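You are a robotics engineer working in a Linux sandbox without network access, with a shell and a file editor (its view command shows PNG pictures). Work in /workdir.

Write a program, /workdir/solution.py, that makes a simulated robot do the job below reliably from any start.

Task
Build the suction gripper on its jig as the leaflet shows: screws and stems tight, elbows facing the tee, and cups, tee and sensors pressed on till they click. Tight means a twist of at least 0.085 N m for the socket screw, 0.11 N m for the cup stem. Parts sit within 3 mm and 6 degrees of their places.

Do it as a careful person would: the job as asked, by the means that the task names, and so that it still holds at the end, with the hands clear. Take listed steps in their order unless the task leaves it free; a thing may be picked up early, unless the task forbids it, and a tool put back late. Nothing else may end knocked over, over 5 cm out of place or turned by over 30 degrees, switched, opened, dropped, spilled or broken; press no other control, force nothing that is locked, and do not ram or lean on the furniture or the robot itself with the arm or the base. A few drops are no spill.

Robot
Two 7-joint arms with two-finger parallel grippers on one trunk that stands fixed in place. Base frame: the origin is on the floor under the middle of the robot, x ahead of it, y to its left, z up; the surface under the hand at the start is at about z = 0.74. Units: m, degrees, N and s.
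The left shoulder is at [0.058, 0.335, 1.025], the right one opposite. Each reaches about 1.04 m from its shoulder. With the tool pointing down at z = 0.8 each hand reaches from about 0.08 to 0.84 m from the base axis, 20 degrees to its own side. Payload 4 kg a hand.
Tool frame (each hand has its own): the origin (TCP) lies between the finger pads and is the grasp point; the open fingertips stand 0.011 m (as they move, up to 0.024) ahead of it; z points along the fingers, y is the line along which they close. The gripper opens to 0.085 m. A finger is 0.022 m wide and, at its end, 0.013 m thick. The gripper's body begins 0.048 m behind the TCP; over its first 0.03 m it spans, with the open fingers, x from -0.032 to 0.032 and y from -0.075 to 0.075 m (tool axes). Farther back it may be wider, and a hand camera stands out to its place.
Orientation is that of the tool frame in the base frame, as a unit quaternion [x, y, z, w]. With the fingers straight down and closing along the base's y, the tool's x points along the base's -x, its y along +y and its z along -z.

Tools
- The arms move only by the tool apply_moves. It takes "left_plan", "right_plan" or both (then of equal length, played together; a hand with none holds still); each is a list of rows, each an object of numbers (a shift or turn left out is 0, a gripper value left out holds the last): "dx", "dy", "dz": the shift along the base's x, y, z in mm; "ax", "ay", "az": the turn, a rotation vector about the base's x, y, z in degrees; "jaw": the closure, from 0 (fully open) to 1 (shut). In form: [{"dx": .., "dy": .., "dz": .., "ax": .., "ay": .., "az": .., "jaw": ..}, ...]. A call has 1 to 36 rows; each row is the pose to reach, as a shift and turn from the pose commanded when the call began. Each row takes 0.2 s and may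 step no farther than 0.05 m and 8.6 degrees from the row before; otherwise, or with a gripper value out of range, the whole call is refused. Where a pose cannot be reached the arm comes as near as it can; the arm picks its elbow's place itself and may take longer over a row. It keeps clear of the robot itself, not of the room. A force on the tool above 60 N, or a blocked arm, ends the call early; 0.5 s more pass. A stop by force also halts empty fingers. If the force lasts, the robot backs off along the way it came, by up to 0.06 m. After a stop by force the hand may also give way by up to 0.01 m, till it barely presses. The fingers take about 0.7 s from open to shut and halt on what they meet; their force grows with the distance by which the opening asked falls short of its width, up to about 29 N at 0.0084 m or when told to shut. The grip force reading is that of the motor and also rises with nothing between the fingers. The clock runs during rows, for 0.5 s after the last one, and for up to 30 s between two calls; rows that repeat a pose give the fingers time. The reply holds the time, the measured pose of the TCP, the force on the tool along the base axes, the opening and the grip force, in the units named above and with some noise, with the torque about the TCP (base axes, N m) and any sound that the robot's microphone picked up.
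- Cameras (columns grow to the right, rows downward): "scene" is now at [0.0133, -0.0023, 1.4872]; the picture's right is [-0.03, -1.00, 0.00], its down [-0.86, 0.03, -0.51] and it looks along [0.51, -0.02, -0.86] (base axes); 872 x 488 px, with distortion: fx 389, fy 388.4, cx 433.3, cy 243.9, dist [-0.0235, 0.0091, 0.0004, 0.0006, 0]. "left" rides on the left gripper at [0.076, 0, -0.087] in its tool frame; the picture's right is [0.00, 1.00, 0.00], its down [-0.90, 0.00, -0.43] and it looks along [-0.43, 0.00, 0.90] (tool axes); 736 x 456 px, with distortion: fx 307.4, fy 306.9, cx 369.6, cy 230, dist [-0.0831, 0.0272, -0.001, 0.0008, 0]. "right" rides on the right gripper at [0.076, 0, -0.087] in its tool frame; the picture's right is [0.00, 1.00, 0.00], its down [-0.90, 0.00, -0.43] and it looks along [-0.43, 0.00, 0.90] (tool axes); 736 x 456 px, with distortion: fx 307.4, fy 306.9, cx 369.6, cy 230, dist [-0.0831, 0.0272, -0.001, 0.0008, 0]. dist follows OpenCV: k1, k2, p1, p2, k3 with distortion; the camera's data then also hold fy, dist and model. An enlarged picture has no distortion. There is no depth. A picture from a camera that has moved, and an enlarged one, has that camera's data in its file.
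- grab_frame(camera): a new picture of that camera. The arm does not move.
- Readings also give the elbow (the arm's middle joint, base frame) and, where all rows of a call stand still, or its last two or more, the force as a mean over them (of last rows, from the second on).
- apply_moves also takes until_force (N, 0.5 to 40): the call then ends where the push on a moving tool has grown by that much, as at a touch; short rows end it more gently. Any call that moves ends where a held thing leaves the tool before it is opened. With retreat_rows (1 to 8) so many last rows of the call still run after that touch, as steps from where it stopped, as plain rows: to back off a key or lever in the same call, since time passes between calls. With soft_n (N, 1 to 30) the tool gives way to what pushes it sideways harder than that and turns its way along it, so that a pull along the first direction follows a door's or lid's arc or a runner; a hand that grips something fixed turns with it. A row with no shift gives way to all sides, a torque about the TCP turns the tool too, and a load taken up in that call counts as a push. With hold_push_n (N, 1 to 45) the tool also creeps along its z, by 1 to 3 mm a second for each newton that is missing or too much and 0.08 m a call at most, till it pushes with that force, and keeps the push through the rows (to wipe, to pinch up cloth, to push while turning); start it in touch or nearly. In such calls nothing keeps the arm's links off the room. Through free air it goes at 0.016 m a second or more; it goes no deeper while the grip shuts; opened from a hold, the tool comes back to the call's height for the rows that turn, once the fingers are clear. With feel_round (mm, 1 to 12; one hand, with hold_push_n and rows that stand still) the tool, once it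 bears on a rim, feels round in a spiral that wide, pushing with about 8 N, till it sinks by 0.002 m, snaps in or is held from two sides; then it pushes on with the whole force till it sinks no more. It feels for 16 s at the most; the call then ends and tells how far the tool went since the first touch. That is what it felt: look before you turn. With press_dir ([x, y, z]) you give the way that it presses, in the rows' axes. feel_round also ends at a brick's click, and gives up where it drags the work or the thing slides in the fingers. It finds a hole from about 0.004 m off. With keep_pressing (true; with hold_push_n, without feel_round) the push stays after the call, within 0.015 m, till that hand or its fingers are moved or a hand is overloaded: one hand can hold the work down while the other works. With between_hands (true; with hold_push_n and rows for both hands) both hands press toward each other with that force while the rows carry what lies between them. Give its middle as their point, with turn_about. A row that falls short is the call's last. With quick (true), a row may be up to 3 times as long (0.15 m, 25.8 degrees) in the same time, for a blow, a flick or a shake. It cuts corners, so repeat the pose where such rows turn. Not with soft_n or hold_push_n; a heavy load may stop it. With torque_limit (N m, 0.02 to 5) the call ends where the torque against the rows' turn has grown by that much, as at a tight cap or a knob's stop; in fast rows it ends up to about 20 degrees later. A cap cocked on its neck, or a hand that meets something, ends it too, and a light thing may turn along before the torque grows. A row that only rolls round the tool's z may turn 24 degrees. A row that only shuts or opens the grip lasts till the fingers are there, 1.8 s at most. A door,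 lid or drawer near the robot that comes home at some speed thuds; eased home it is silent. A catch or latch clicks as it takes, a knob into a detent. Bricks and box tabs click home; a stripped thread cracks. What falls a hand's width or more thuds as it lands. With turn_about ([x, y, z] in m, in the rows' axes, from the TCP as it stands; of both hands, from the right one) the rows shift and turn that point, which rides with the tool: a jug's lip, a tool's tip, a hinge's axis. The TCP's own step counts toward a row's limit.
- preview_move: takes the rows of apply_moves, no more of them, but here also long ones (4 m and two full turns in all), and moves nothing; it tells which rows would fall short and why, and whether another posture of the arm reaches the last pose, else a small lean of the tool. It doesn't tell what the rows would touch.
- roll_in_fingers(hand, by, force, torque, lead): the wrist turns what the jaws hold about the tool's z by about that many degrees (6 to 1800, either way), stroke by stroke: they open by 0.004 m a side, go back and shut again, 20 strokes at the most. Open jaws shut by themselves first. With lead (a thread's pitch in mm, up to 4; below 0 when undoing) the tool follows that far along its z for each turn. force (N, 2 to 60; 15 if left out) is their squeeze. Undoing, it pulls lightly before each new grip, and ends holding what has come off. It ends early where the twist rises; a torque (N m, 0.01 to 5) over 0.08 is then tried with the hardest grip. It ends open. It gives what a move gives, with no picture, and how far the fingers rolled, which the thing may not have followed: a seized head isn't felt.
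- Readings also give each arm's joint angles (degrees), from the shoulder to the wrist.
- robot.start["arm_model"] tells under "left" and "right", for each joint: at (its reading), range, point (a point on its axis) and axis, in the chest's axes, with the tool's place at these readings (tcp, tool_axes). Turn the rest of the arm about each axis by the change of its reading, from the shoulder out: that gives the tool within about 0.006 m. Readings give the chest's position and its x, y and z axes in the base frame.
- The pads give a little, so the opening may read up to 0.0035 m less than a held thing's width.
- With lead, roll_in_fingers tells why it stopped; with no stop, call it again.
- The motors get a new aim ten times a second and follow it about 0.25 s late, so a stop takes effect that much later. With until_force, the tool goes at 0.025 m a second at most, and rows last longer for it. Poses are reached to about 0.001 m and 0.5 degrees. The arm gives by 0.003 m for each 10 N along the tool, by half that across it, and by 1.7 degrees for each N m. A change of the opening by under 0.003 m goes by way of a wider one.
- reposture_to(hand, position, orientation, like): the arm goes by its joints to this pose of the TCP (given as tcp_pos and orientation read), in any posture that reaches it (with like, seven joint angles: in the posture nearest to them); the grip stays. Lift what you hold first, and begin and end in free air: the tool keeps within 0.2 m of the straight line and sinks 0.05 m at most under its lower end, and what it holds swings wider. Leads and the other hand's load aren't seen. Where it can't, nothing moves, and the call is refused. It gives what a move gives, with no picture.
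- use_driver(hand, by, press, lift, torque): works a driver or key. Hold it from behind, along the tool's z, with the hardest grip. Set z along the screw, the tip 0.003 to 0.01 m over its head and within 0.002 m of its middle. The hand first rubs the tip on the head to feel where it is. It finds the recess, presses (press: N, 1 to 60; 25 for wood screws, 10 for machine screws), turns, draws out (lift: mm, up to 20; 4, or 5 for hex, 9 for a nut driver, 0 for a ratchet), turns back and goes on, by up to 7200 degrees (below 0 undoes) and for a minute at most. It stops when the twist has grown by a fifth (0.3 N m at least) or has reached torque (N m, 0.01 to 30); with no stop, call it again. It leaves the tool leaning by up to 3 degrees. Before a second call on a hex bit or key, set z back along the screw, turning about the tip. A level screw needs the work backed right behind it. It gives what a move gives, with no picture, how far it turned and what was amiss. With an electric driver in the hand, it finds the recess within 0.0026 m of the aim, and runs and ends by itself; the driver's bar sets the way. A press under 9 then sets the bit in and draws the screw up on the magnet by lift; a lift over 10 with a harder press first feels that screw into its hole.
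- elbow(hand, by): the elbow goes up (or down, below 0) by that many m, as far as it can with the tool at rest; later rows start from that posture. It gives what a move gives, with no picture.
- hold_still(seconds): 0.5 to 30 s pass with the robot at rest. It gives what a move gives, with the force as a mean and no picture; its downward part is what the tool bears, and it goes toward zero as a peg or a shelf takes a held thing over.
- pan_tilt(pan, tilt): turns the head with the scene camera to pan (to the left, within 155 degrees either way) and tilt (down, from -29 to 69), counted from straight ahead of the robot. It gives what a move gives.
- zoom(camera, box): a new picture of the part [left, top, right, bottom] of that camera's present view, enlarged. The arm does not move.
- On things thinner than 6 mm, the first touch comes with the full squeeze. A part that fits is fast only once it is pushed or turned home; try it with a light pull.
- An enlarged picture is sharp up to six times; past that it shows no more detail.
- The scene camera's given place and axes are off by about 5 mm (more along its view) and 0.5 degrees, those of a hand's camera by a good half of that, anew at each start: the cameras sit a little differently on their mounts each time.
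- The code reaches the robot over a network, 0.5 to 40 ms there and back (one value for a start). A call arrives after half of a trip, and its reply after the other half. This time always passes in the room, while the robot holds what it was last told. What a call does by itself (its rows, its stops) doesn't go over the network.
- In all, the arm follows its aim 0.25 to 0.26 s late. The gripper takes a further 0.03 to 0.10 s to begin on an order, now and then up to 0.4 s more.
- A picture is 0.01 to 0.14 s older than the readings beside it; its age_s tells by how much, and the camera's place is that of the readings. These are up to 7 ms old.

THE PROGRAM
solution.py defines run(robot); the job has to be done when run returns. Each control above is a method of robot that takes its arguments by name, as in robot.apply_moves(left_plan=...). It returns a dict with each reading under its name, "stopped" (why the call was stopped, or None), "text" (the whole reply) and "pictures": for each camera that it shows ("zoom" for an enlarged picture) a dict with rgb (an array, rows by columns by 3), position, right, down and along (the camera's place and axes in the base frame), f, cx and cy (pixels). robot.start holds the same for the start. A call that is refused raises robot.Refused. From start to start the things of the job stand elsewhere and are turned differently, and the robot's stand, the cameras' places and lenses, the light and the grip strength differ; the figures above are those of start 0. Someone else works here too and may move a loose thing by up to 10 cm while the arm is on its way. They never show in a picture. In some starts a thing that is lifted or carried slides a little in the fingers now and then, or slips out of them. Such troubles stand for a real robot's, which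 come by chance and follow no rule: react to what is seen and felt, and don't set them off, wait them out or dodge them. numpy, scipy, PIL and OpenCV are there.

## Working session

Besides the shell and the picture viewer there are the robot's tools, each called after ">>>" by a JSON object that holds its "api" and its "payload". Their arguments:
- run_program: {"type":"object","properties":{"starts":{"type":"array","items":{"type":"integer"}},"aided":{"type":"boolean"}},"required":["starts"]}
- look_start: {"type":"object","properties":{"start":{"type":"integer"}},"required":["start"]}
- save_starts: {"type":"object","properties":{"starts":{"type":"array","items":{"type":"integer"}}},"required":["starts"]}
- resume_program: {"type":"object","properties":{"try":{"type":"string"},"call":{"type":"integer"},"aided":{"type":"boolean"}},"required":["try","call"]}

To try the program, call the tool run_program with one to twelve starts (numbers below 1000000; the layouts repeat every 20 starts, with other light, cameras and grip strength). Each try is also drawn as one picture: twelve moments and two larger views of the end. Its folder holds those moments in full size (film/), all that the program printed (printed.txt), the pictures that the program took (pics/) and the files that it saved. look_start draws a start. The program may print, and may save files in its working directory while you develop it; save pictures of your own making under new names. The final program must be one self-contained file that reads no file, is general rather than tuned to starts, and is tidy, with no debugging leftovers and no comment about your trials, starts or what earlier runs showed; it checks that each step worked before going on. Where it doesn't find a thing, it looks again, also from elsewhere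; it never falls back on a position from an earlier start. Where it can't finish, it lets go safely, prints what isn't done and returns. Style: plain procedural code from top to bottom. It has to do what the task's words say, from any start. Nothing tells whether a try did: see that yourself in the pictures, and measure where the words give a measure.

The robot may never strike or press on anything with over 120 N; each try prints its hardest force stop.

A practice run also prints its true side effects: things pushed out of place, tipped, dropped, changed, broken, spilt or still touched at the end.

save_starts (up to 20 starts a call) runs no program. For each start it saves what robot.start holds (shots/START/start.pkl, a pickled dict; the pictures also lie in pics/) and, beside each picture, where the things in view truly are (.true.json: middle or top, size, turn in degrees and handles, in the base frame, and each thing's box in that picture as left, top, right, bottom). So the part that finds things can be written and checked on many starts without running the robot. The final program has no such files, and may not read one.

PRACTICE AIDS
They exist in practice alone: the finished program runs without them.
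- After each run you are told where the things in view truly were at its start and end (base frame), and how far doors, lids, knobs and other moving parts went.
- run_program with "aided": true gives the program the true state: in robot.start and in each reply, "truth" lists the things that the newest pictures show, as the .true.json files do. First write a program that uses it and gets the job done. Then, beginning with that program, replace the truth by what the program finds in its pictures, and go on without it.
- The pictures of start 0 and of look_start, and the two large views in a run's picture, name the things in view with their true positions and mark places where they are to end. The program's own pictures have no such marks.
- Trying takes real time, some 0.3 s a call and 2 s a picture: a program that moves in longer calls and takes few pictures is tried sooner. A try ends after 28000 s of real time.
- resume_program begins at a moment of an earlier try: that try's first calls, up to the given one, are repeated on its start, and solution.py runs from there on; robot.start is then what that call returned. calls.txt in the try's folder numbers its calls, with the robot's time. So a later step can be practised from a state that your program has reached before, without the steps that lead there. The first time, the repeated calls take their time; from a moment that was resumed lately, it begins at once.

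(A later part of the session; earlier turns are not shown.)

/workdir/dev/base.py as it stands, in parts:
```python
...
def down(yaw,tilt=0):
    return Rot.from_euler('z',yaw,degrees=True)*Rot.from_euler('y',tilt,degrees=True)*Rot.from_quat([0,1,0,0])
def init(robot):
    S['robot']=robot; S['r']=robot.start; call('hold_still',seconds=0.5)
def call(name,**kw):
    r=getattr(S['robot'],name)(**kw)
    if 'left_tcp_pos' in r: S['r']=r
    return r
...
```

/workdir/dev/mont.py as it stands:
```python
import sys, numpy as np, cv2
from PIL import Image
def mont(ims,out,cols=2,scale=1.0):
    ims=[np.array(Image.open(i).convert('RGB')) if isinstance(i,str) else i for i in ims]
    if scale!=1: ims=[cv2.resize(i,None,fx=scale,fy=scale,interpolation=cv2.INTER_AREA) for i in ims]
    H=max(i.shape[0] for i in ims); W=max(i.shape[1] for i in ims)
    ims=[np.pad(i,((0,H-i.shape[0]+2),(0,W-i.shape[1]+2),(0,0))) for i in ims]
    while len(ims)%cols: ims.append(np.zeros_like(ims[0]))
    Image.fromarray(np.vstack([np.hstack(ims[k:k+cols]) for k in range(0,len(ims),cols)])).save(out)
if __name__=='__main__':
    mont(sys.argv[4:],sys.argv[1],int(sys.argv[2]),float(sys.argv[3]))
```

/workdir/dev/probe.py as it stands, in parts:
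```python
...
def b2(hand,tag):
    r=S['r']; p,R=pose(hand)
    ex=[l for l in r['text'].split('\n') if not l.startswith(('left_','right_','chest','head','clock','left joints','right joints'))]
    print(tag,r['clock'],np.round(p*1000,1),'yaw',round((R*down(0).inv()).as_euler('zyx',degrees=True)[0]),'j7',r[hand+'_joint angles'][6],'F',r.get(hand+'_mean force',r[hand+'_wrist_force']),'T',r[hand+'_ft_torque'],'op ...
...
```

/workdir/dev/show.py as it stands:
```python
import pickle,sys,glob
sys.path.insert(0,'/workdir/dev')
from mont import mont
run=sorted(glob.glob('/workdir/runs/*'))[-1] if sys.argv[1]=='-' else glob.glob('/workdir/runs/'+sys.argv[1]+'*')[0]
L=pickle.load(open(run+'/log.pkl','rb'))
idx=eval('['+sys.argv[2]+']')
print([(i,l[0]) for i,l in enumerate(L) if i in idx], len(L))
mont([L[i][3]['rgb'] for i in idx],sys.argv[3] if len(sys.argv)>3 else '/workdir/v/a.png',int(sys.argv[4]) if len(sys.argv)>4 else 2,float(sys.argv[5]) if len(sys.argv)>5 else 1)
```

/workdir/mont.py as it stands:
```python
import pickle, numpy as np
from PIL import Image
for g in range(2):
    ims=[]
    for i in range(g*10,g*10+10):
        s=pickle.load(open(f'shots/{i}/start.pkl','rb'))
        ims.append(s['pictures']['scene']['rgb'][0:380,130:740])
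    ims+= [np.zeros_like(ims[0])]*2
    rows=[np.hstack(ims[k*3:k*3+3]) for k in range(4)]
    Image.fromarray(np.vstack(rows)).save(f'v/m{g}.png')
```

```bash
cd /workdir; cat runs/015_start0/out.txt | sed 's/stopped in row.*force on the tool changed.*/FORCE/; s/j7 [-0-9.]* //' | cut -c1-330
```

```text
    screw 74:-0.03/81/9.3 80:-0.03/86/9.3 84:-0.02/91/9.3 89:-0.01/96/9.3 94:-0.04/101/9.3 99:-0.01/106/9.3 105:-0.05/111/9.3 110:-0.03/116/9.3 115:-0.01/121/9.3
    screw 112:-0.02/118/9.3 109:0.01/115/9.3 106:-0.03/113/9.3 103:-0.02/110/9.3 100:0.01/107/9.3 97:-0.00/104/9.3 93:0.01/101/9.3 91:0.01/99/9.3 88:0.01/96/9.3 85:0.02/94/9.3 82:0.01/94/9.3 79:-0.02/94/9.3 76:-0.01/94/9.3 73:-0.02/94/9.3 69:-0.02/95/9.0 67:0.03/95/9.0
([0.411, 0.032, 0.826], 95.0, 0)
stem grip 577.5 [0.4668, 0.2642, 0.7955] rv [-0.1  0.  87.2] F [-0.18, -0.32, 0.25] T [0.01, 0.02, 0.04] op 0.009 28.9
stem down 588.6 [410.4  -3.1 875.3] yaw -95 F [0.6, 0.3, 0.8] T [-0.01, 0.01, -0.03] op 0.009 29.5 FORCE
([0.41, -0.006, 0.852], 85.0, 0)
stroke 597.0 [409.7  -4.5 872.8] yaw -35 F [0.1, 0.1, 3.4] T [0.02, 0.03, 0.04] op 0.009 28.5
([0.411, -0.005, 0.85], -165.0, 0)
([0.411, -0.005, 0.849], -118.0, 0)
([0.41, -0.005, 0.848], 99.0, 0)
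hex 638.9 [411.6  -1.5 855.7] yaw 69 F [-0.25, -0.15, 0.28] T [0.01, 0.05, 0.04] op 0.017 28.9
    stem 66:0.15/96/17.0 63:0.18/93/17.0 60:0.14/90/17.0 57:0.20/88/17.0 54:0.17/85/17.0 51:0.27/82/17.1 48:0.42/82/17.4 45:0.39/82/18.1 42:0.31/82/18.4 39:0.35/82/18.4 36:0.27/82/18.8 33:0.26/82/19.0
([0.409, -0.005, 0.848], 82.0, 0)
stem grip 669.8 [0.4677, 0.3181, 0.7949] rv [-0.1  0.  87.2] F [0.79, 0.13, 0.19] T [0.02, -0.06, -0.01] op 0.0088 29.2
stem down 680.3 [407.2 104.6 878.6] yaw -95 F [0.6, -0.4, 1.9] T [-0.01, -0.01, -0.02] op 0.0088 28.5 FORCE
circ 683.2 [408.4 104.1 877. ] yaw -95 F [0.2, -1.0, 3.6] T [-0.01, 0.01, -0.03] op 0.0088 28.9
circ 686.1 [408.4 104.1 877. ] yaw -95 F [0.0, 0.5, 3.5] T [-0.05, -0.03, 0.01] op 0.0088 29.1
stem down2 687.1 [408.5 104.1 877.4] yaw -95 F [0.8, 0.1, 0.8] T [0.01, -0.02, 0.01] op 0.0088 28.6 FORCE
([0.409, 0.103, 0.854], 85.0, 0)
stroke 695.4 [408.5 105.  873.7] yaw -35 F [0.3, 4.5, 4.3] T [0.01, 0.02, 0.02] op 0.0088 28.6
([0.409, 0.105, 0.851], -167.0, 0)
([0.409, 0.105, 0.85], -119.0, 0)
([0.409, 0.105, 0.848], -72.0, 0)
hex 736.5 [411.  105.8 858.3] yaw 78 F [-0.33, 0.54, 0.16] T [0.02, 0.03, 0.0] op 0.0167 28.8
    stem 75:-0.00/-75/16.7 72:-0.00/-78/16.7 69:-0.00/-81/16.7 65:-0.01/-84/16.7
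([0.41, 0.105, 0.848], -84.0, 0)
elbow grip 756.0 [0.3165, 0.0336, 0.7657] rv [  0.1  -0.1 -62.3] F [-0.15, 0.18, 0.18] T [-0.02, -0.04, 0.0] op 0.0177 28.1
elbow down 762.3 [409.7  -3.5 896.2] yaw -90 F [0.0, 0.4, 0.8] T [-0.03, 0.01, 0.02] op 0.0177 28.4 FORCE
elbow down2 763.2 [409.9  -3.4 896. ] yaw -90 F [-1.9, -0.2, 0.1] T [0.01, -0.01, 0.0] op 0.0177 29.2 FORCE
([0.411, 0.002, 0.876], 89.0, 0)
elbow open 764.4 [0.4112, -0.0028, 0.896] rv [  0.1  -0.1 -90. ] F [-0.15, -0.28, 0.17] T [0.02, 0.01, -0.01] op 0.0256 0.0
([0.411, 0.002, 0.849], 89.0, 0)
elbow grip 772.9 [0.6017, -0.1301, 0.7668] rv [   0.4   -0.3 -100.1] F [-0.04, -0.05, -0.06] T [-0.01, 0.01, 0.0] op 0.0176 28.8
elbow down 783.1 [410.1 107.  867.5] yaw -90 F [0.0, -1.1, 2.1] T [-0.06, 0.0, -0.02] op 0.0176 29.1 FORCE
([0.411, 0.1, 0.848], -89.0, 0)
elbow open 784.2 [0.411, 0.1078, 0.8675] rv [  0.    0.  -89.7] F [-0.12, -0.4, 0.06] T [-0.02, -0.01, -0.02] op 0.0256 0.1
([0.411, 0.098, 0.849], -90.0, 0)
spacer grip 791.6 [0.3143, -0.0083, 0.7661] rv [  0.1  -0.3 -90.4] F [0.19, 0.04, 0.18] T [-0.01, 0.02, -0.02] op 0.0162 28.8
spacer down 799.2 [410.9  -6.7 879.1] yaw -90 F [-0.8, -0.5, 0.7] T [0.0, 0.0, 0.01] op 0.0162 29.1 FORCE
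([0.41, -0.006, 0.86], -120.0, 0)
spacer open 800.4 [0.4109, -0.0067, 0.8791] rv [ -0.4  -0.3 -90.3] F [0.02, 0.02, 0.14] T [0.01, -0.03, -0.02] op 0.024 0.2
spacer grip 810.6 [0.6398, 0.1047, 0.7667] rv [ -0.1   0.  -90.3] F [-0.1, -0.25, -0.04] T [-0.02, 0.01, 0.0] op 0.0162 28.7
spacer down 819.6 [413.2 108.2 898.9] yaw -90 F [-0.8, 0.0, 1.6] T [0.0, 0.0, -0.01] op 0.0162 29.4 FORCE
circ 822.5 [413.3 108.1 898.8] yaw -90 F [-0.5, -0.2, 3.7] T [0.03, 0.02, -0.01] op 0.0162 28.4
circ 825.4 [414.  107.7 899.5] yaw -90 F [-0.2, 1.3, 4.2] T [0.0, -0.01, 0.03] op 0.0162 29.1
spacer down2 826.5 [414.1 107.8 899.5] yaw -90 F [0.5, -0.3, 1.5] T [0.0, 0.0, -0.02] op 0.0162 29.3 FORCE
([0.414, 0.109, 0.878], 147.0, 1)
spacer open 827.6 [0.4126, 0.1065, 0.8988] rv [  0.3   0.1 -89.8] F [-0.11, -0.01, 0.71] T [-0.03, -0.02, -0.03] op 0.0244 0.0
cup grip 835.6 [0.537, -0.1766, 0.7681] rv [ -0.1  -0.3 -90. ] F [0.09, 0.01, 0.13] T [0.01, 0.0, 0.0] op 0.0212 28.8
cup down 843.2 [409.3  -3.7 900.3] yaw -90 F [-0.7, -0.6, 0.3] T [0.01, 0.02, -0.01] op 0.0212 28.7 FORCE
circ 846.1 [411.7  -4.2 900.9] yaw -90 F [0.8, -1.0, 3.4] T [-0.02, 0.01, 0.01] op 0.0212 28.3
circ 849.0 [411.4  -3.8 900.6] yaw -90 F [-0.2, -0.5, 3.3] T [-0.02, 0.01, 0.04] op 0.0212 28.7
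cup down2 850.0 [411.6  -4.2 900.4] yaw -90 F [-1.0, 1.0, 1.4] T [-0.05, -0.03, 0.05] op 0.0212 28.7 FORCE
([0.41, -0.003, 0.882], -25.0, 5)
press 8 851.6 [411.3  -4.2 899.9] yaw -90 F [0.49, -1.73, 6.24] T [-0.08, -0.03, 0.01] op 0.0212 28.5
([0.41, -0.003, 0.881], -25.0, 5)
press 14 853.2 [ 4.117e+02 -7.000e-01  8.965e+02] yaw -90 F [0.07, 0.14, 10.22] T [-0.07, -0.01, 0.01] op 0.0212 29.2
([0.411, -0.003, 0.879], -24.0, 17)
press 20 854.7 [411.6  -0.9 891.3] yaw -90 F [-0.08, 0.63, 15.71] T [-0.05, 0.01, -0.03] op 0.0212 29.1
([0.411, -0.004, 0.875], -22.0, 28)
press 28 856.3 [4.125e+02 1.000e-01 8.910e+02] yaw -90 F [-0.98, -1.42, 25.96] T [-0.05, 0.02, 0.0] op 0.0212 29.0
([0.412, -0.004, 0.874], -21.0, 31)
press 36 857.8 [4.14e+02 5.00e-01 8.86e+02] yaw -90 F [-1.39, -2.33, 31.74] T [-0.18, 0.14, 0.0] op 0.0208 29.2
([0.413, -0.004, 0.874], -19.0, 35)
cup open 859.9 [0.4135, 0.003, 0.8868] rv [  1.1  -0.5 -89.7] F [0.02, 0.2, 0.12] T [-0.01, 0.01, 0.01] op 0.0292 0.0
cup grip 868.0 [0.3461, -0.2776, 0.7687] rv [  0.    0.  -89.7] F [0.06, 0.01, 0.2] T [0.01, -0.01, -0.04] op 0.0212 28.7
cup down 875.8 [412.5 106.6 901.7] yaw -90 F [0.1, 0.6, 1.0] T [0.03, 0.0, -0.01] op 0.0212 29.2 FORCE
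circ 878.7 [412.2 106.8 901.4] yaw -90 F [-0.6, 1.6, 3.5] T [-0.01, -0.01, -0.04] op 0.0212 29.0
circ 881.6 [413.2 106.5 901.2] yaw -90 F [-0.2, 0.6, 3.9] T [-0.02, 0.02, -0.02] op 0.0212 28.9
cup down2 882.8 [413.3 106.3 901.3] yaw -90 F [-0.6, -0.6, 0.9] T [-0.02, 0.02, -0.01] op 0.0212 28.5 FORCE
([0.413, 0.108, 0.882], 110.0, 4)
press 8 884.3 [413.2 107.3 900. ] yaw -90 F [-0.37, 0.95, 6.1] T [0.04, 0.02, -0.01] op 0.0212 29.1
([0.413, 0.109, 0.882], 110.0, 4)
press 14 885.9 [412.9 108.4 899.2] yaw -90 F [-0.07, 0.53, 12.34] T [-0.02, 0.09, 0.02] op 0.0212 28.7
([0.413, 0.11, 0.881], 110.0, 4)
press 20 887.4 [413.2 110.3 898.1] yaw -90 F [-0.6, 0.21, 18.48] T [-0.06, 0.1, 0.0] op 0.0212 28.5
([0.413, 0.111, 0.881], 110.0, 4)
press 28 889.0 [414.2 112.2 898.4] yaw -90 F [-0.97, 1.73, 24.93] T [0.03, 0.13, -0.01] op 0.0212 28.4
([0.414, 0.112, 0.88], 111.0, 8)
press 36 890.6 [413.  114.5 888.7] yaw -90 F [0.01, 3.82, 28.34] T [-0.09, 0.18, -0.1] op 0.0207 28.4
([0.412, 0.113, 0.877], 112.0, 27)
cup open 892.6 [0.4143, 0.1132, 0.8848] rv [  1.    0.8 -90.3] F [-0.21, -0.11, 0.21] T [0.01, 0.0, -0.01] op 0.029 0.0
tee grip 903.9 [0.5727, 0.2174, 0.7928] rv [-0.3  0.1 86.5] F [-0.08, -0.28, 0.14] T [-0.02, -0.02, -0.01] op 0.0138 28.6
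tee down 910.6 [411.4  50.4 876.2] yaw 90 F [-0.6, 0.4, 0.6] T [0.01, 0.03, -0.02] op 0.0138 29.1 FORCE
circ 913.5 [411.6  50.5 876.1] yaw 90 F [-0.1, 0.0, 4.3] T [0.04, -0.01, 0.02] op 0.0138 28.4
circ 916.4 [410.4  50.  869.9] yaw 90 F [-1.6, -2.1, 1.4] T [-0.08, 0.1, -0.02] op 0.0138 28.5
tee down2 917.4 [410.6  49.8 868.8] yaw 90 F [-0.3, -2.1, -0.3] T [-0.08, 0.03, 0.02] op 0.0138 28.9 heard: snap FORCE
None
press 8 919.0 [410.7  49.7 868.8] yaw 90 F [-3.66, -0.91, 7.68] T [-0.01, 0.11, 0.01] op 0.0138 28.1
None
press 14 920.5 [410.6  49.7 868.8] yaw 90 F [-4.25, -0.14, 12.75] T [0.06, 0.12, 0.02] op 0.0138 28.8
None
press 20 922.1 [410.7  49.6 868.8] yaw 90 F [-6.8, 1.38, 19.43] T [0.11, 0.22, 0.01] op 0.0138 28.9
None
press 28 923.6 [410.7  49.5 867.3] yaw 90 F [-6.96, 2.24, 25.57] T [0.06, 0.18, 0.01] op 0.0138 28.9
None
press 36 925.2 [410.3  47.7 857.7] yaw 90 F [-7.96, 1.77, 28.51] T [0.08, 0.24, 0.02] op 0.0138 28.5
None
tee open 926.8 [0.4125, 0.0497, 0.8584] rv [-0.4  0.5 89.7] F [-0.23, 0.23, 0.05] T [-0.01, 0.02, -0.01] op 0.0224 0.0
sensor grip 933.8 [0.5209, 0.2601, 0.81] rv [ 0.1 -0.1 87. ] F [0.24, -0.05, -0.22] T [0.01, 0.0, -0.02] op 0.012 28.6
sensor down 941.2 [411.5 -36.7 890.6] yaw 90 F [0.1, -0.3, 1.4] T [0.01, 0.0, 0.0] op 0.012 28.6 FORCE
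circ 944.1 [409.2 -34.9 890.9] yaw 90 F [0.3, -0.8, 3.6] T [-0.04, -0.04, 0.01] op 0.012 28.9
circ 947.1 [409.3 -34.8 890.9] yaw 90 F [0.3, 0.2, 3.7] T [0.06, -0.04, -0.02] op 0.012 28.7
sensor down2 948.1 [409.6 -34.7 891.2] yaw 90 F [-0.9, 0.3, 2.1] T [0.02, 0.03, 0.04] op 0.012 28.8 FORCE
([0.411, -0.034, 0.855], -90.0, 1)
press 8 949.7 [411.8 -35.6 890.4] yaw 90 F [-0.47, 1.15, 6.39] T [0.07, 0.01, -0.01] op 0.012 28.9
([0.411, -0.035, 0.854], -90.0, 1)
press 14 951.3 [411.8 -37.7 888.4] yaw 90 F [-0.75, 0.94, 12.12] T [0.04, 0.04, 0.01] op 0.012 28.6
([0.411, -0.036, 0.853], -90.0, 1)
press 20 952.8 [411.6 -40.  887.8] yaw 90 F [-0.75, -0.76, 17.5] T [0.01, -0.01, -0.01] op 0.012 28.7
([0.412, -0.037, 0.852], -90.0, 4)
press 28 954.4 [412.6 -42.1 882.3] yaw 90 F [-0.98, -2.01, 22.15] T [0.01, -0.07, -0.01] op 0.012 29.0
([0.413, -0.039, 0.851], -90.0, 7)
press 36 955.9 [413.4 -41.4 871.5] yaw 90 F [-1.24, -2.51, 27.03] T [0.01, 0.06, 0.01] op 0.0116 28.9
([0.414, -0.04, 0.851], -90.0, 9)
sensor open 958.4 [0.4147, -0.04, 0.8749] rv [-1.1  0.3 90. ] F [-0.07, 0.02, 0.68] T [0.0, -0.01, -0.03] op 0.02 0.0 heard: thud
sensor grip 966.2 [0.5244, 0.3166, 0.811] rv [ 0.3 -0.3 87.1] F [0.13, 0.38, -0.16] T [0.02, 0.06, -0.02] op 0.0117 28.9
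sensor down 972.9 [411.7 138.6 891.1] yaw 90 F [-0.2, -1.5, 0.1] T [-0.12, 0.06, -0.04] op 0.0117 28.3 FORCE
circ 975.8 [411.3 138.  888.3] yaw 90 F [1.1, 0.3, 3.2] T [0.02, -0.02, 0.01] op 0.0117 29.2
sensor down2 976.9 [411.3 137.9 887.8] yaw 90 F [-0.2, -0.5, 0.1] T [-0.07, 0.01, 0.01] op 0.0117 28.1 FORCE
([0.41, 0.138, 0.851], -90.0, 1)
press 8 978.4 [411.5 140.  887.7] yaw 90 F [-1.02, 0.49, 6.4] T [0.03, 0.03, 0.0] op 0.0117 28.8
([0.411, 0.138, 0.85], -90.0, 1)
press 14 980.0 [411.7 140.5 883.1] yaw 90 F [-1.25, 2.13, 10.89] T [0.09, 0.09, -0.02] op 0.0117 29.4 heard: snap
([0.412, 0.139, 0.846], -90.0, 1)
press 20 981.5 [413.2 140.6 882.8] yaw 90 F [-1.4, 3.3, 18.25] T [0.07, 0.1, 0.01] op 0.0117 29.2
([0.413, 0.139, 0.845], -90.0, 1)
press 28 983.1 [414.3 139.  880.8] yaw 90 F [-2.3, 3.71, 25.63] T [0.03, 0.16, -0.02] op 0.0117 29.3
([0.414, 0.139, 0.845], -90.0, 1)
press 36 984.6 [413.8 139.2 868.7] yaw 90 F [-2.47, 3.61, 26.08] T [0.05, 0.11, -0.01] op 0.0114 28.7
([0.414, 0.14, 0.845], -90.0, 2)
sensor open 986.6 [0.4132, 0.1384, 0.8714] rv [-0.4  0.1 90.4] F [-0.1, -0.14, 0.47] T [-0.04, -0.01, -0.01] op 0.0199 0.0
```

```bash
cd /workdir
head -12 runs/012_start1/calls.txt; python3 - <<'EOF'
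import pickle,json,numpy as np
s=pickle.load(open('shots/1/start.pkl','rb'))
print([k for k in s]); 
m=s['arm_model']['left']
print(m if not isinstance(m,dict) else {k:m[k] for k in m})
print({k:v for k,v in s['pictures']['left'].items() if k!='rgb'})
for i in (1,):
    for t in json.load(open('shots/%d/pics/000_scene.true.json'%i))['things'][:2]: print(t)
EOF
```

```text
1 1.1 s hold_still
2 3.6 s apply_moves
3 5.0 s apply_moves
4 5.0 s grab_frame
5 7.8 s apply_moves
6 7.8 s grab_frame
7 8.6 s apply_moves
8 9.5 s apply_moves
9 11.1 s apply_moves
10 11.1 s grab_frame
11 11.8 s apply_moves
12 11.9 s grab_frame
['stopped', 'text', 'clock', 'left_tcp_pos', 'left_orientation', 'left_wrist_force', 'left_ft_torque', 'left_opening', 'left_gripper_force', 'left_joint angles', 'left_elbow', 'right_tcp_pos', 'right_orientation', 'right_wrist_force', 'right_ft_torque', 'right_opening', 'right_gripper_force', 'right_joint angles', 'right_elbow', 'chest position', 'chest axes', 'head pan, tilt', 'pictures']Traceback (most recent call last):
  File "<stdin>", line 4, in <module>
KeyError: 'arm_model'
```

View /workdir/runs/012_start1/film.png

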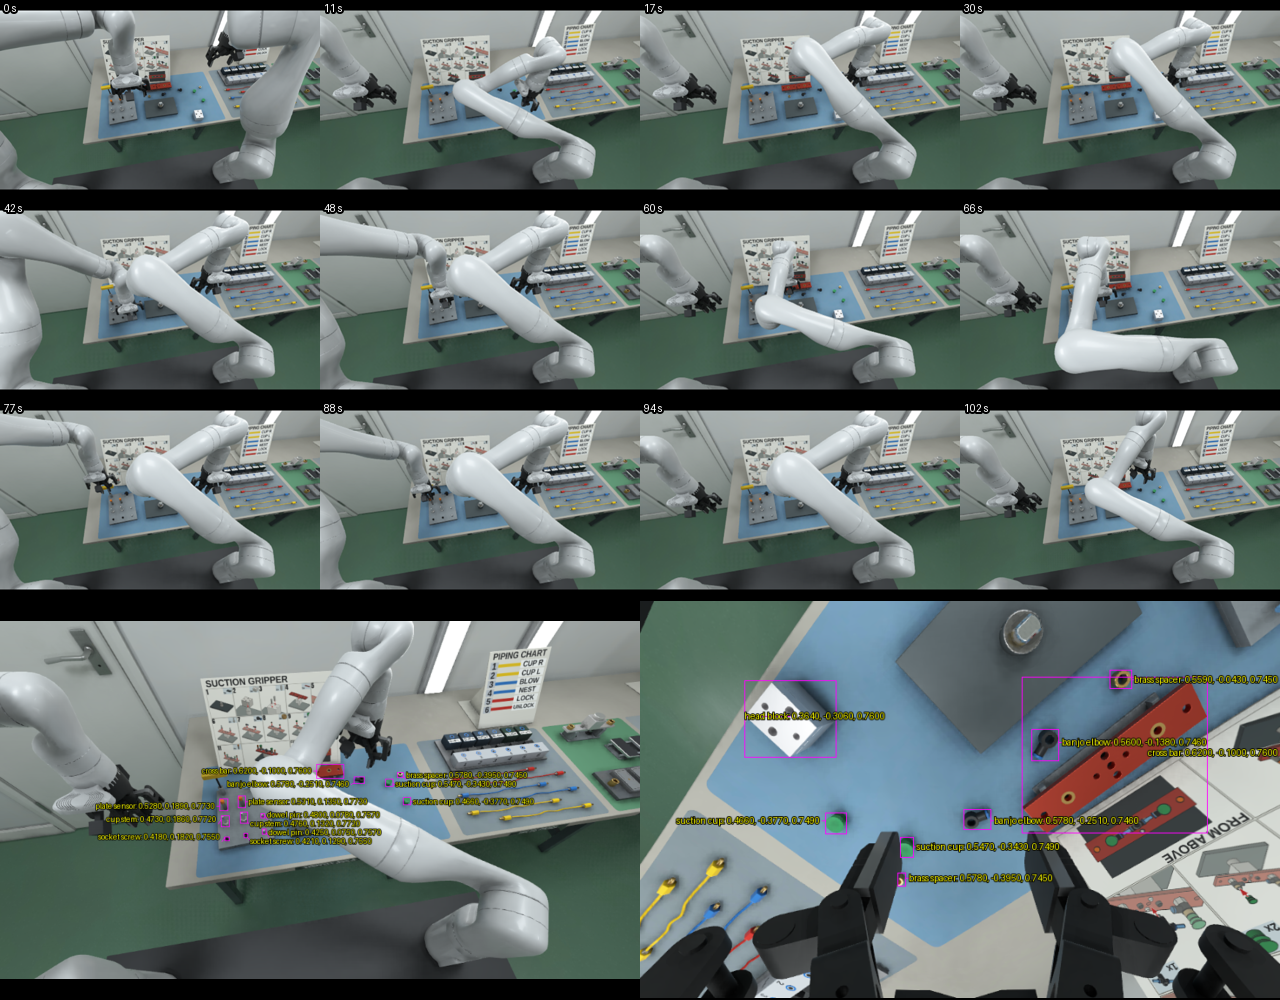

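```bash
cd /workdir; cat dev/base.py dev/probe.py > solution.py; cat >> solution.py <<'EOF'
def run(robot):
    pickle.dump(robot.start['arm_model'],open('arm.pkl','wb'))
    print(robot.start['arm_model']['left'])
    init(robot)
    r=call('preview_move',left_plan=[dict(az=-90)]); print([k for k in r],r['text'][:300])
    r=call('zoom',camera='left',box=[0,0,736,456]); print({k:v for k,v in r['pictures']['zoom'].items() if k!='rgb'})
    r=call('reposture_to',hand='left',position=[0.38,0.45,0.98],orientation=list(down(120).as_quat()),like=[0,33,-45,80,24,75,30]); b2('left','rep'); print(r['left_joint angles'])
EOF
```

```text
(no output)
```

>>> {"api": "run_program", "payload": {"starts": [0]}}

```text
start 0: the program ran to its end; ended at 6 s after 4 calls; force stops 0; side effects: none; picture: runs/016_start0/film.png
truly, at the start (base frame, m): head block middle [0.432, -0.237, 0.76], turned -149.0 degrees; cross bar middle [0.561, 0.036, 0.76], turned -108.0 degrees; dowel pin middle [0.408, 0.215, 0.757], turned -93.0 degrees; banjo elbow middle [0.314, 0.04, 0.746], turned 118.0 degrees; brass spacer middle [0.313, -0.008, 0.745], turned -120.0 degrees; dowel pin middle [0.463, 0.211, 0.757], turned -93.0 degrees; banjo elbow middle [0.601, -0.137, 0.746], turned -100.0 degrees; brass spacer middle [0.642, 0.105, 0.745], turned 146.0 degrees; socket screw middle [0.414, 0.322, 0.755], turned -93.0 degrees; socket screw middle [0.411, 0.269, 0.755], turned -93.0 degrees; cup stem middle [0.469, 0.319, 0.772], turned -93.0 degrees; cup stem middle [0.466, 0.265, 0.772], turned -93.0 degrees; suction cup middle [0.538, -0.176, 0.749], turned -25.0 degrees; suction cup middle [0.344, -0.277, 0.749], turned 108.0 degrees; plate sensor middle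 [0.524, 0.316, 0.773], turned -93.0 degrees; plate sensor middle [0.521, 0.262, 0.773], turned -93.0 degrees
truly, at the end (base frame, m): head block middle [0.432, -0.237, 0.76], turned -149.0 degrees; cross bar middle [0.561, 0.036, 0.76], turned -108.0 degrees; dowel pin middle [0.408, 0.215, 0.757], turned -93.0 degrees; banjo elbow middle [0.314, 0.04, 0.746], turned 118.0 degrees; brass spacer middle [0.313, -0.008, 0.745], turned -120.0 degrees; dowel pin middle [0.463, 0.211, 0.757], turned -93.0 degrees; banjo elbow middle [0.601, -0.137, 0.746], turned -100.0 degrees; brass spacer middle [0.642, 0.105, 0.745], turned 146.0 degrees; socket screw middle [0.414, 0.322, 0.755], turned -93.0 degrees; socket screw middle [0.411, 0.269, 0.755], turned -93.0 degrees; cup stem middle [0.469, 0.319, 0.772], turned -93.0 degrees; cup stem middle [0.466, 0.265, 0.772], turned -93.0 degrees; suction cup middle [0.538, -0.176, 0.749], turned -25.0 degrees; suction cup middle [0.344, -0.277, 0.749], turned 108.0 degrees; plate sensor middle [0.524, 0.316, 0.773], turned -93.0 degrees; plate sensor middle [0.521, 0.262, 0.773], turned -93.0 degrees
{'at': [-18.82, 33.68, -45.75, 80.86, 24.23, 75.51, 151.88], 'range': [[-175.0, 175.0], [-126.0, 126.0], [-175.0, 175.0], [2.0, 145.0], [-175.0, 175.0], [-117.0, 117.0], [-175.0, 175.0]], 'point': [[0.06, 0.33, -0.1284], [0.0583, 0.3351, 0.0], [0.1666, 0.3788, 0.1751], [0.2749, 0.411, 0.3527], [0.4508, 0.3105, 0.3031], [0.5412, 0.2621, 0.2767], [0.5412, 0.2619, 0.1092]], 'axis': [[0.0, 0.0, -1.0], [-0.3227, 0.9465, 0.0], [0.5249, 0.1789, 0.8321], [0.339, 0.8528, -0.3972], [0.8542, -0.4559, -0.2498], [0.4709, 0.8822, 0.0001], [0.0004, -0.0001, -1.0]], 'slides': [False, False, False, False, False, False, False], 'tcp': [0.5412,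 0.2619, -0.0328], 'tool_axes': [[-1.0, -0.0005, -0.0004], [-0.0005, 1.0, -0.0001], [0.0004, -0.0001, -1.0]]}
['stopped', 'text', 'left hand would fall short', 'pictures'] left hand would fall short: row 1 (row 1: joint 6, 7 at its end (1 is at the shoulder); short by 0.001 m and 31.0 degrees; another posture of the arm reaches the last pose)
{'position': array([0.4655, 0.2633, 1.0789]), 'right': array([-0.0014,  1.    ,  0.    ]), 'down': array([0.9022, 0.0012, 0.4313]), 'along': array([ 4.313e-01,  6.000e-04, -9.022e-01]), 'f': 288.0, 'cx': 370.6, 'cy': 228.1, 'age_s': 0.019}
rep 5.7 [380.4 449.5 979.7] yaw 120 j7 75.5 F [-0.6, 0.5, 0.3] T [0.0, -0.01, -0.03] op 0.0853 0.0
[-41.1, 10.5, -23.7, 109.0, 4.8, 61.5, 75.5]
```

```bash
cd /workdir
python3 - <<'EOF'
import pickle
for r in ('003','004','005','007','015'):
    L=pickle.load(open('runs/%s_start0/log.pkl'%r,'rb')); print(r,[(i,l[0],int(l[3]['f'])) for i,l in enumerate(L)])
EOF
```

```text
Traceback (most recent call last):
  File "<stdin>", line 3, in <module>
IndexError: tuple index out of range
```

```bash
cd /workdir; python3 - <<'EOF'
import pickle
for r in ('004','005','007','015'):
    L=pickle.load(open('runs/%s_start0/log.pkl'%r,'rb')); print(r,' '.join('%d:%s/%d'%(i,l[0],int(l[-1]['f'])) for i,l in enumerate(L)))
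EOF
```

```text
004 0:full/307 1:zoom/889 2:full/307 3:zoom/889 4:full/307 5:zoom/897 6:full/307 7:zoom/890 8:full/307 9:zoom/891 10:full/307 11:zoom/897 12:full/307 13:zoom/899 14:full/307 15:zoom/896 16:full/307 17:zoom/888 18:full/307 19:zoom/891 20:full/307 21:zoom/895 22:full/307 23:zoom/892 24:full/307 25:zoom/891 26:full/307 27:zoom/896 28:full/307 29:zoom/895 30:full/307 31:zoom/891 32:full/307 33:zoom/894 34:full/307 35:zoom/893 36:full/307 37:zoom/898 38:full/307 39:zoom/889 40:full/307 41:zoom/886 42:full/307 43:zoom/890 44:full/307 45:zoom/899 46:full/307 47:zoom/893 48:full/307 49:zoom/899 50:full/307 51:zoom/889 52:full/307 53:zoom/888 54:full/307 55:zoom/891 56:full/307 57:zoom/892 58:full/307 59:zoom/885 60:full/307 61:zoom/892 62:full/307 63:zoom/891
005 0:tray/588 1:tray/588 2:key/776 3:tee/1518 4:sensor/1819 5:stem/1796 6:screw/1694 7:dowel/1709 8:jig/1373 9:jig/1518 10:jig/526 11:rest/588 12:block/1198 13:block/1210 14:cup/1825 15:cup/1827 16:elbow/1825 17:elbow/1825 18:leaf/745 19:small/899 20:small/899 21:small/899 22:small/899 23:small/899 24:small/899 25:small/899 26:small/899 27:small/899 28:small/899 29:small/899 30:small/899 31:small/899 32:small/899 33:small/899 34:small/899 35:small/899
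007 0:block held/1229 1:block hover/923 2:block done/729 3:dowel held/1229 4:dowel hover/923 5:dowel done/729 6:dowel held/1229 7:dowel hover/923 8:dowel done/729 9:bar held/1229 10:bar hover/923 11:bar done/729
015 0:stem held/1229 1:stem hover/923 2:stem held/1229 3:stem hover/923 4:elbow held/1229 5:elbow hover/923 6:elbow done/729 7:elbow held/1229 8:elbow hover/923 9:elbow done/729 10:spacer held/1229 11:spacer hover/923 12:spacer done/729 13:spacer held/1229 14:spacer hover/923 15:spacer done/729 16:cup held/1229 17:cup hover/923 18:cup done/729 19:cup held/1229 20:cup hover/923 21:cup done/729 22:tee held/1229 23:tee hover/923 24:tee done/729 25:sensor held/1229 26:sensor hover/923 27:sensor done/729 28:sensor held/1229 29:sensor hover/923 30:sensor done/729
```

```bash
cd /workdir; python3 dev/show.py 005 '0,2,3,4,5,6,7,9,11,13,14,17' v/a.png 3 0.72 >/dev/null; python3 dev/show.py 015 '0,1,4,5,10,11,16,17,22,23,25,29' v/b.png 3 0.72 >/dev/null
```

```text
(no output)
```

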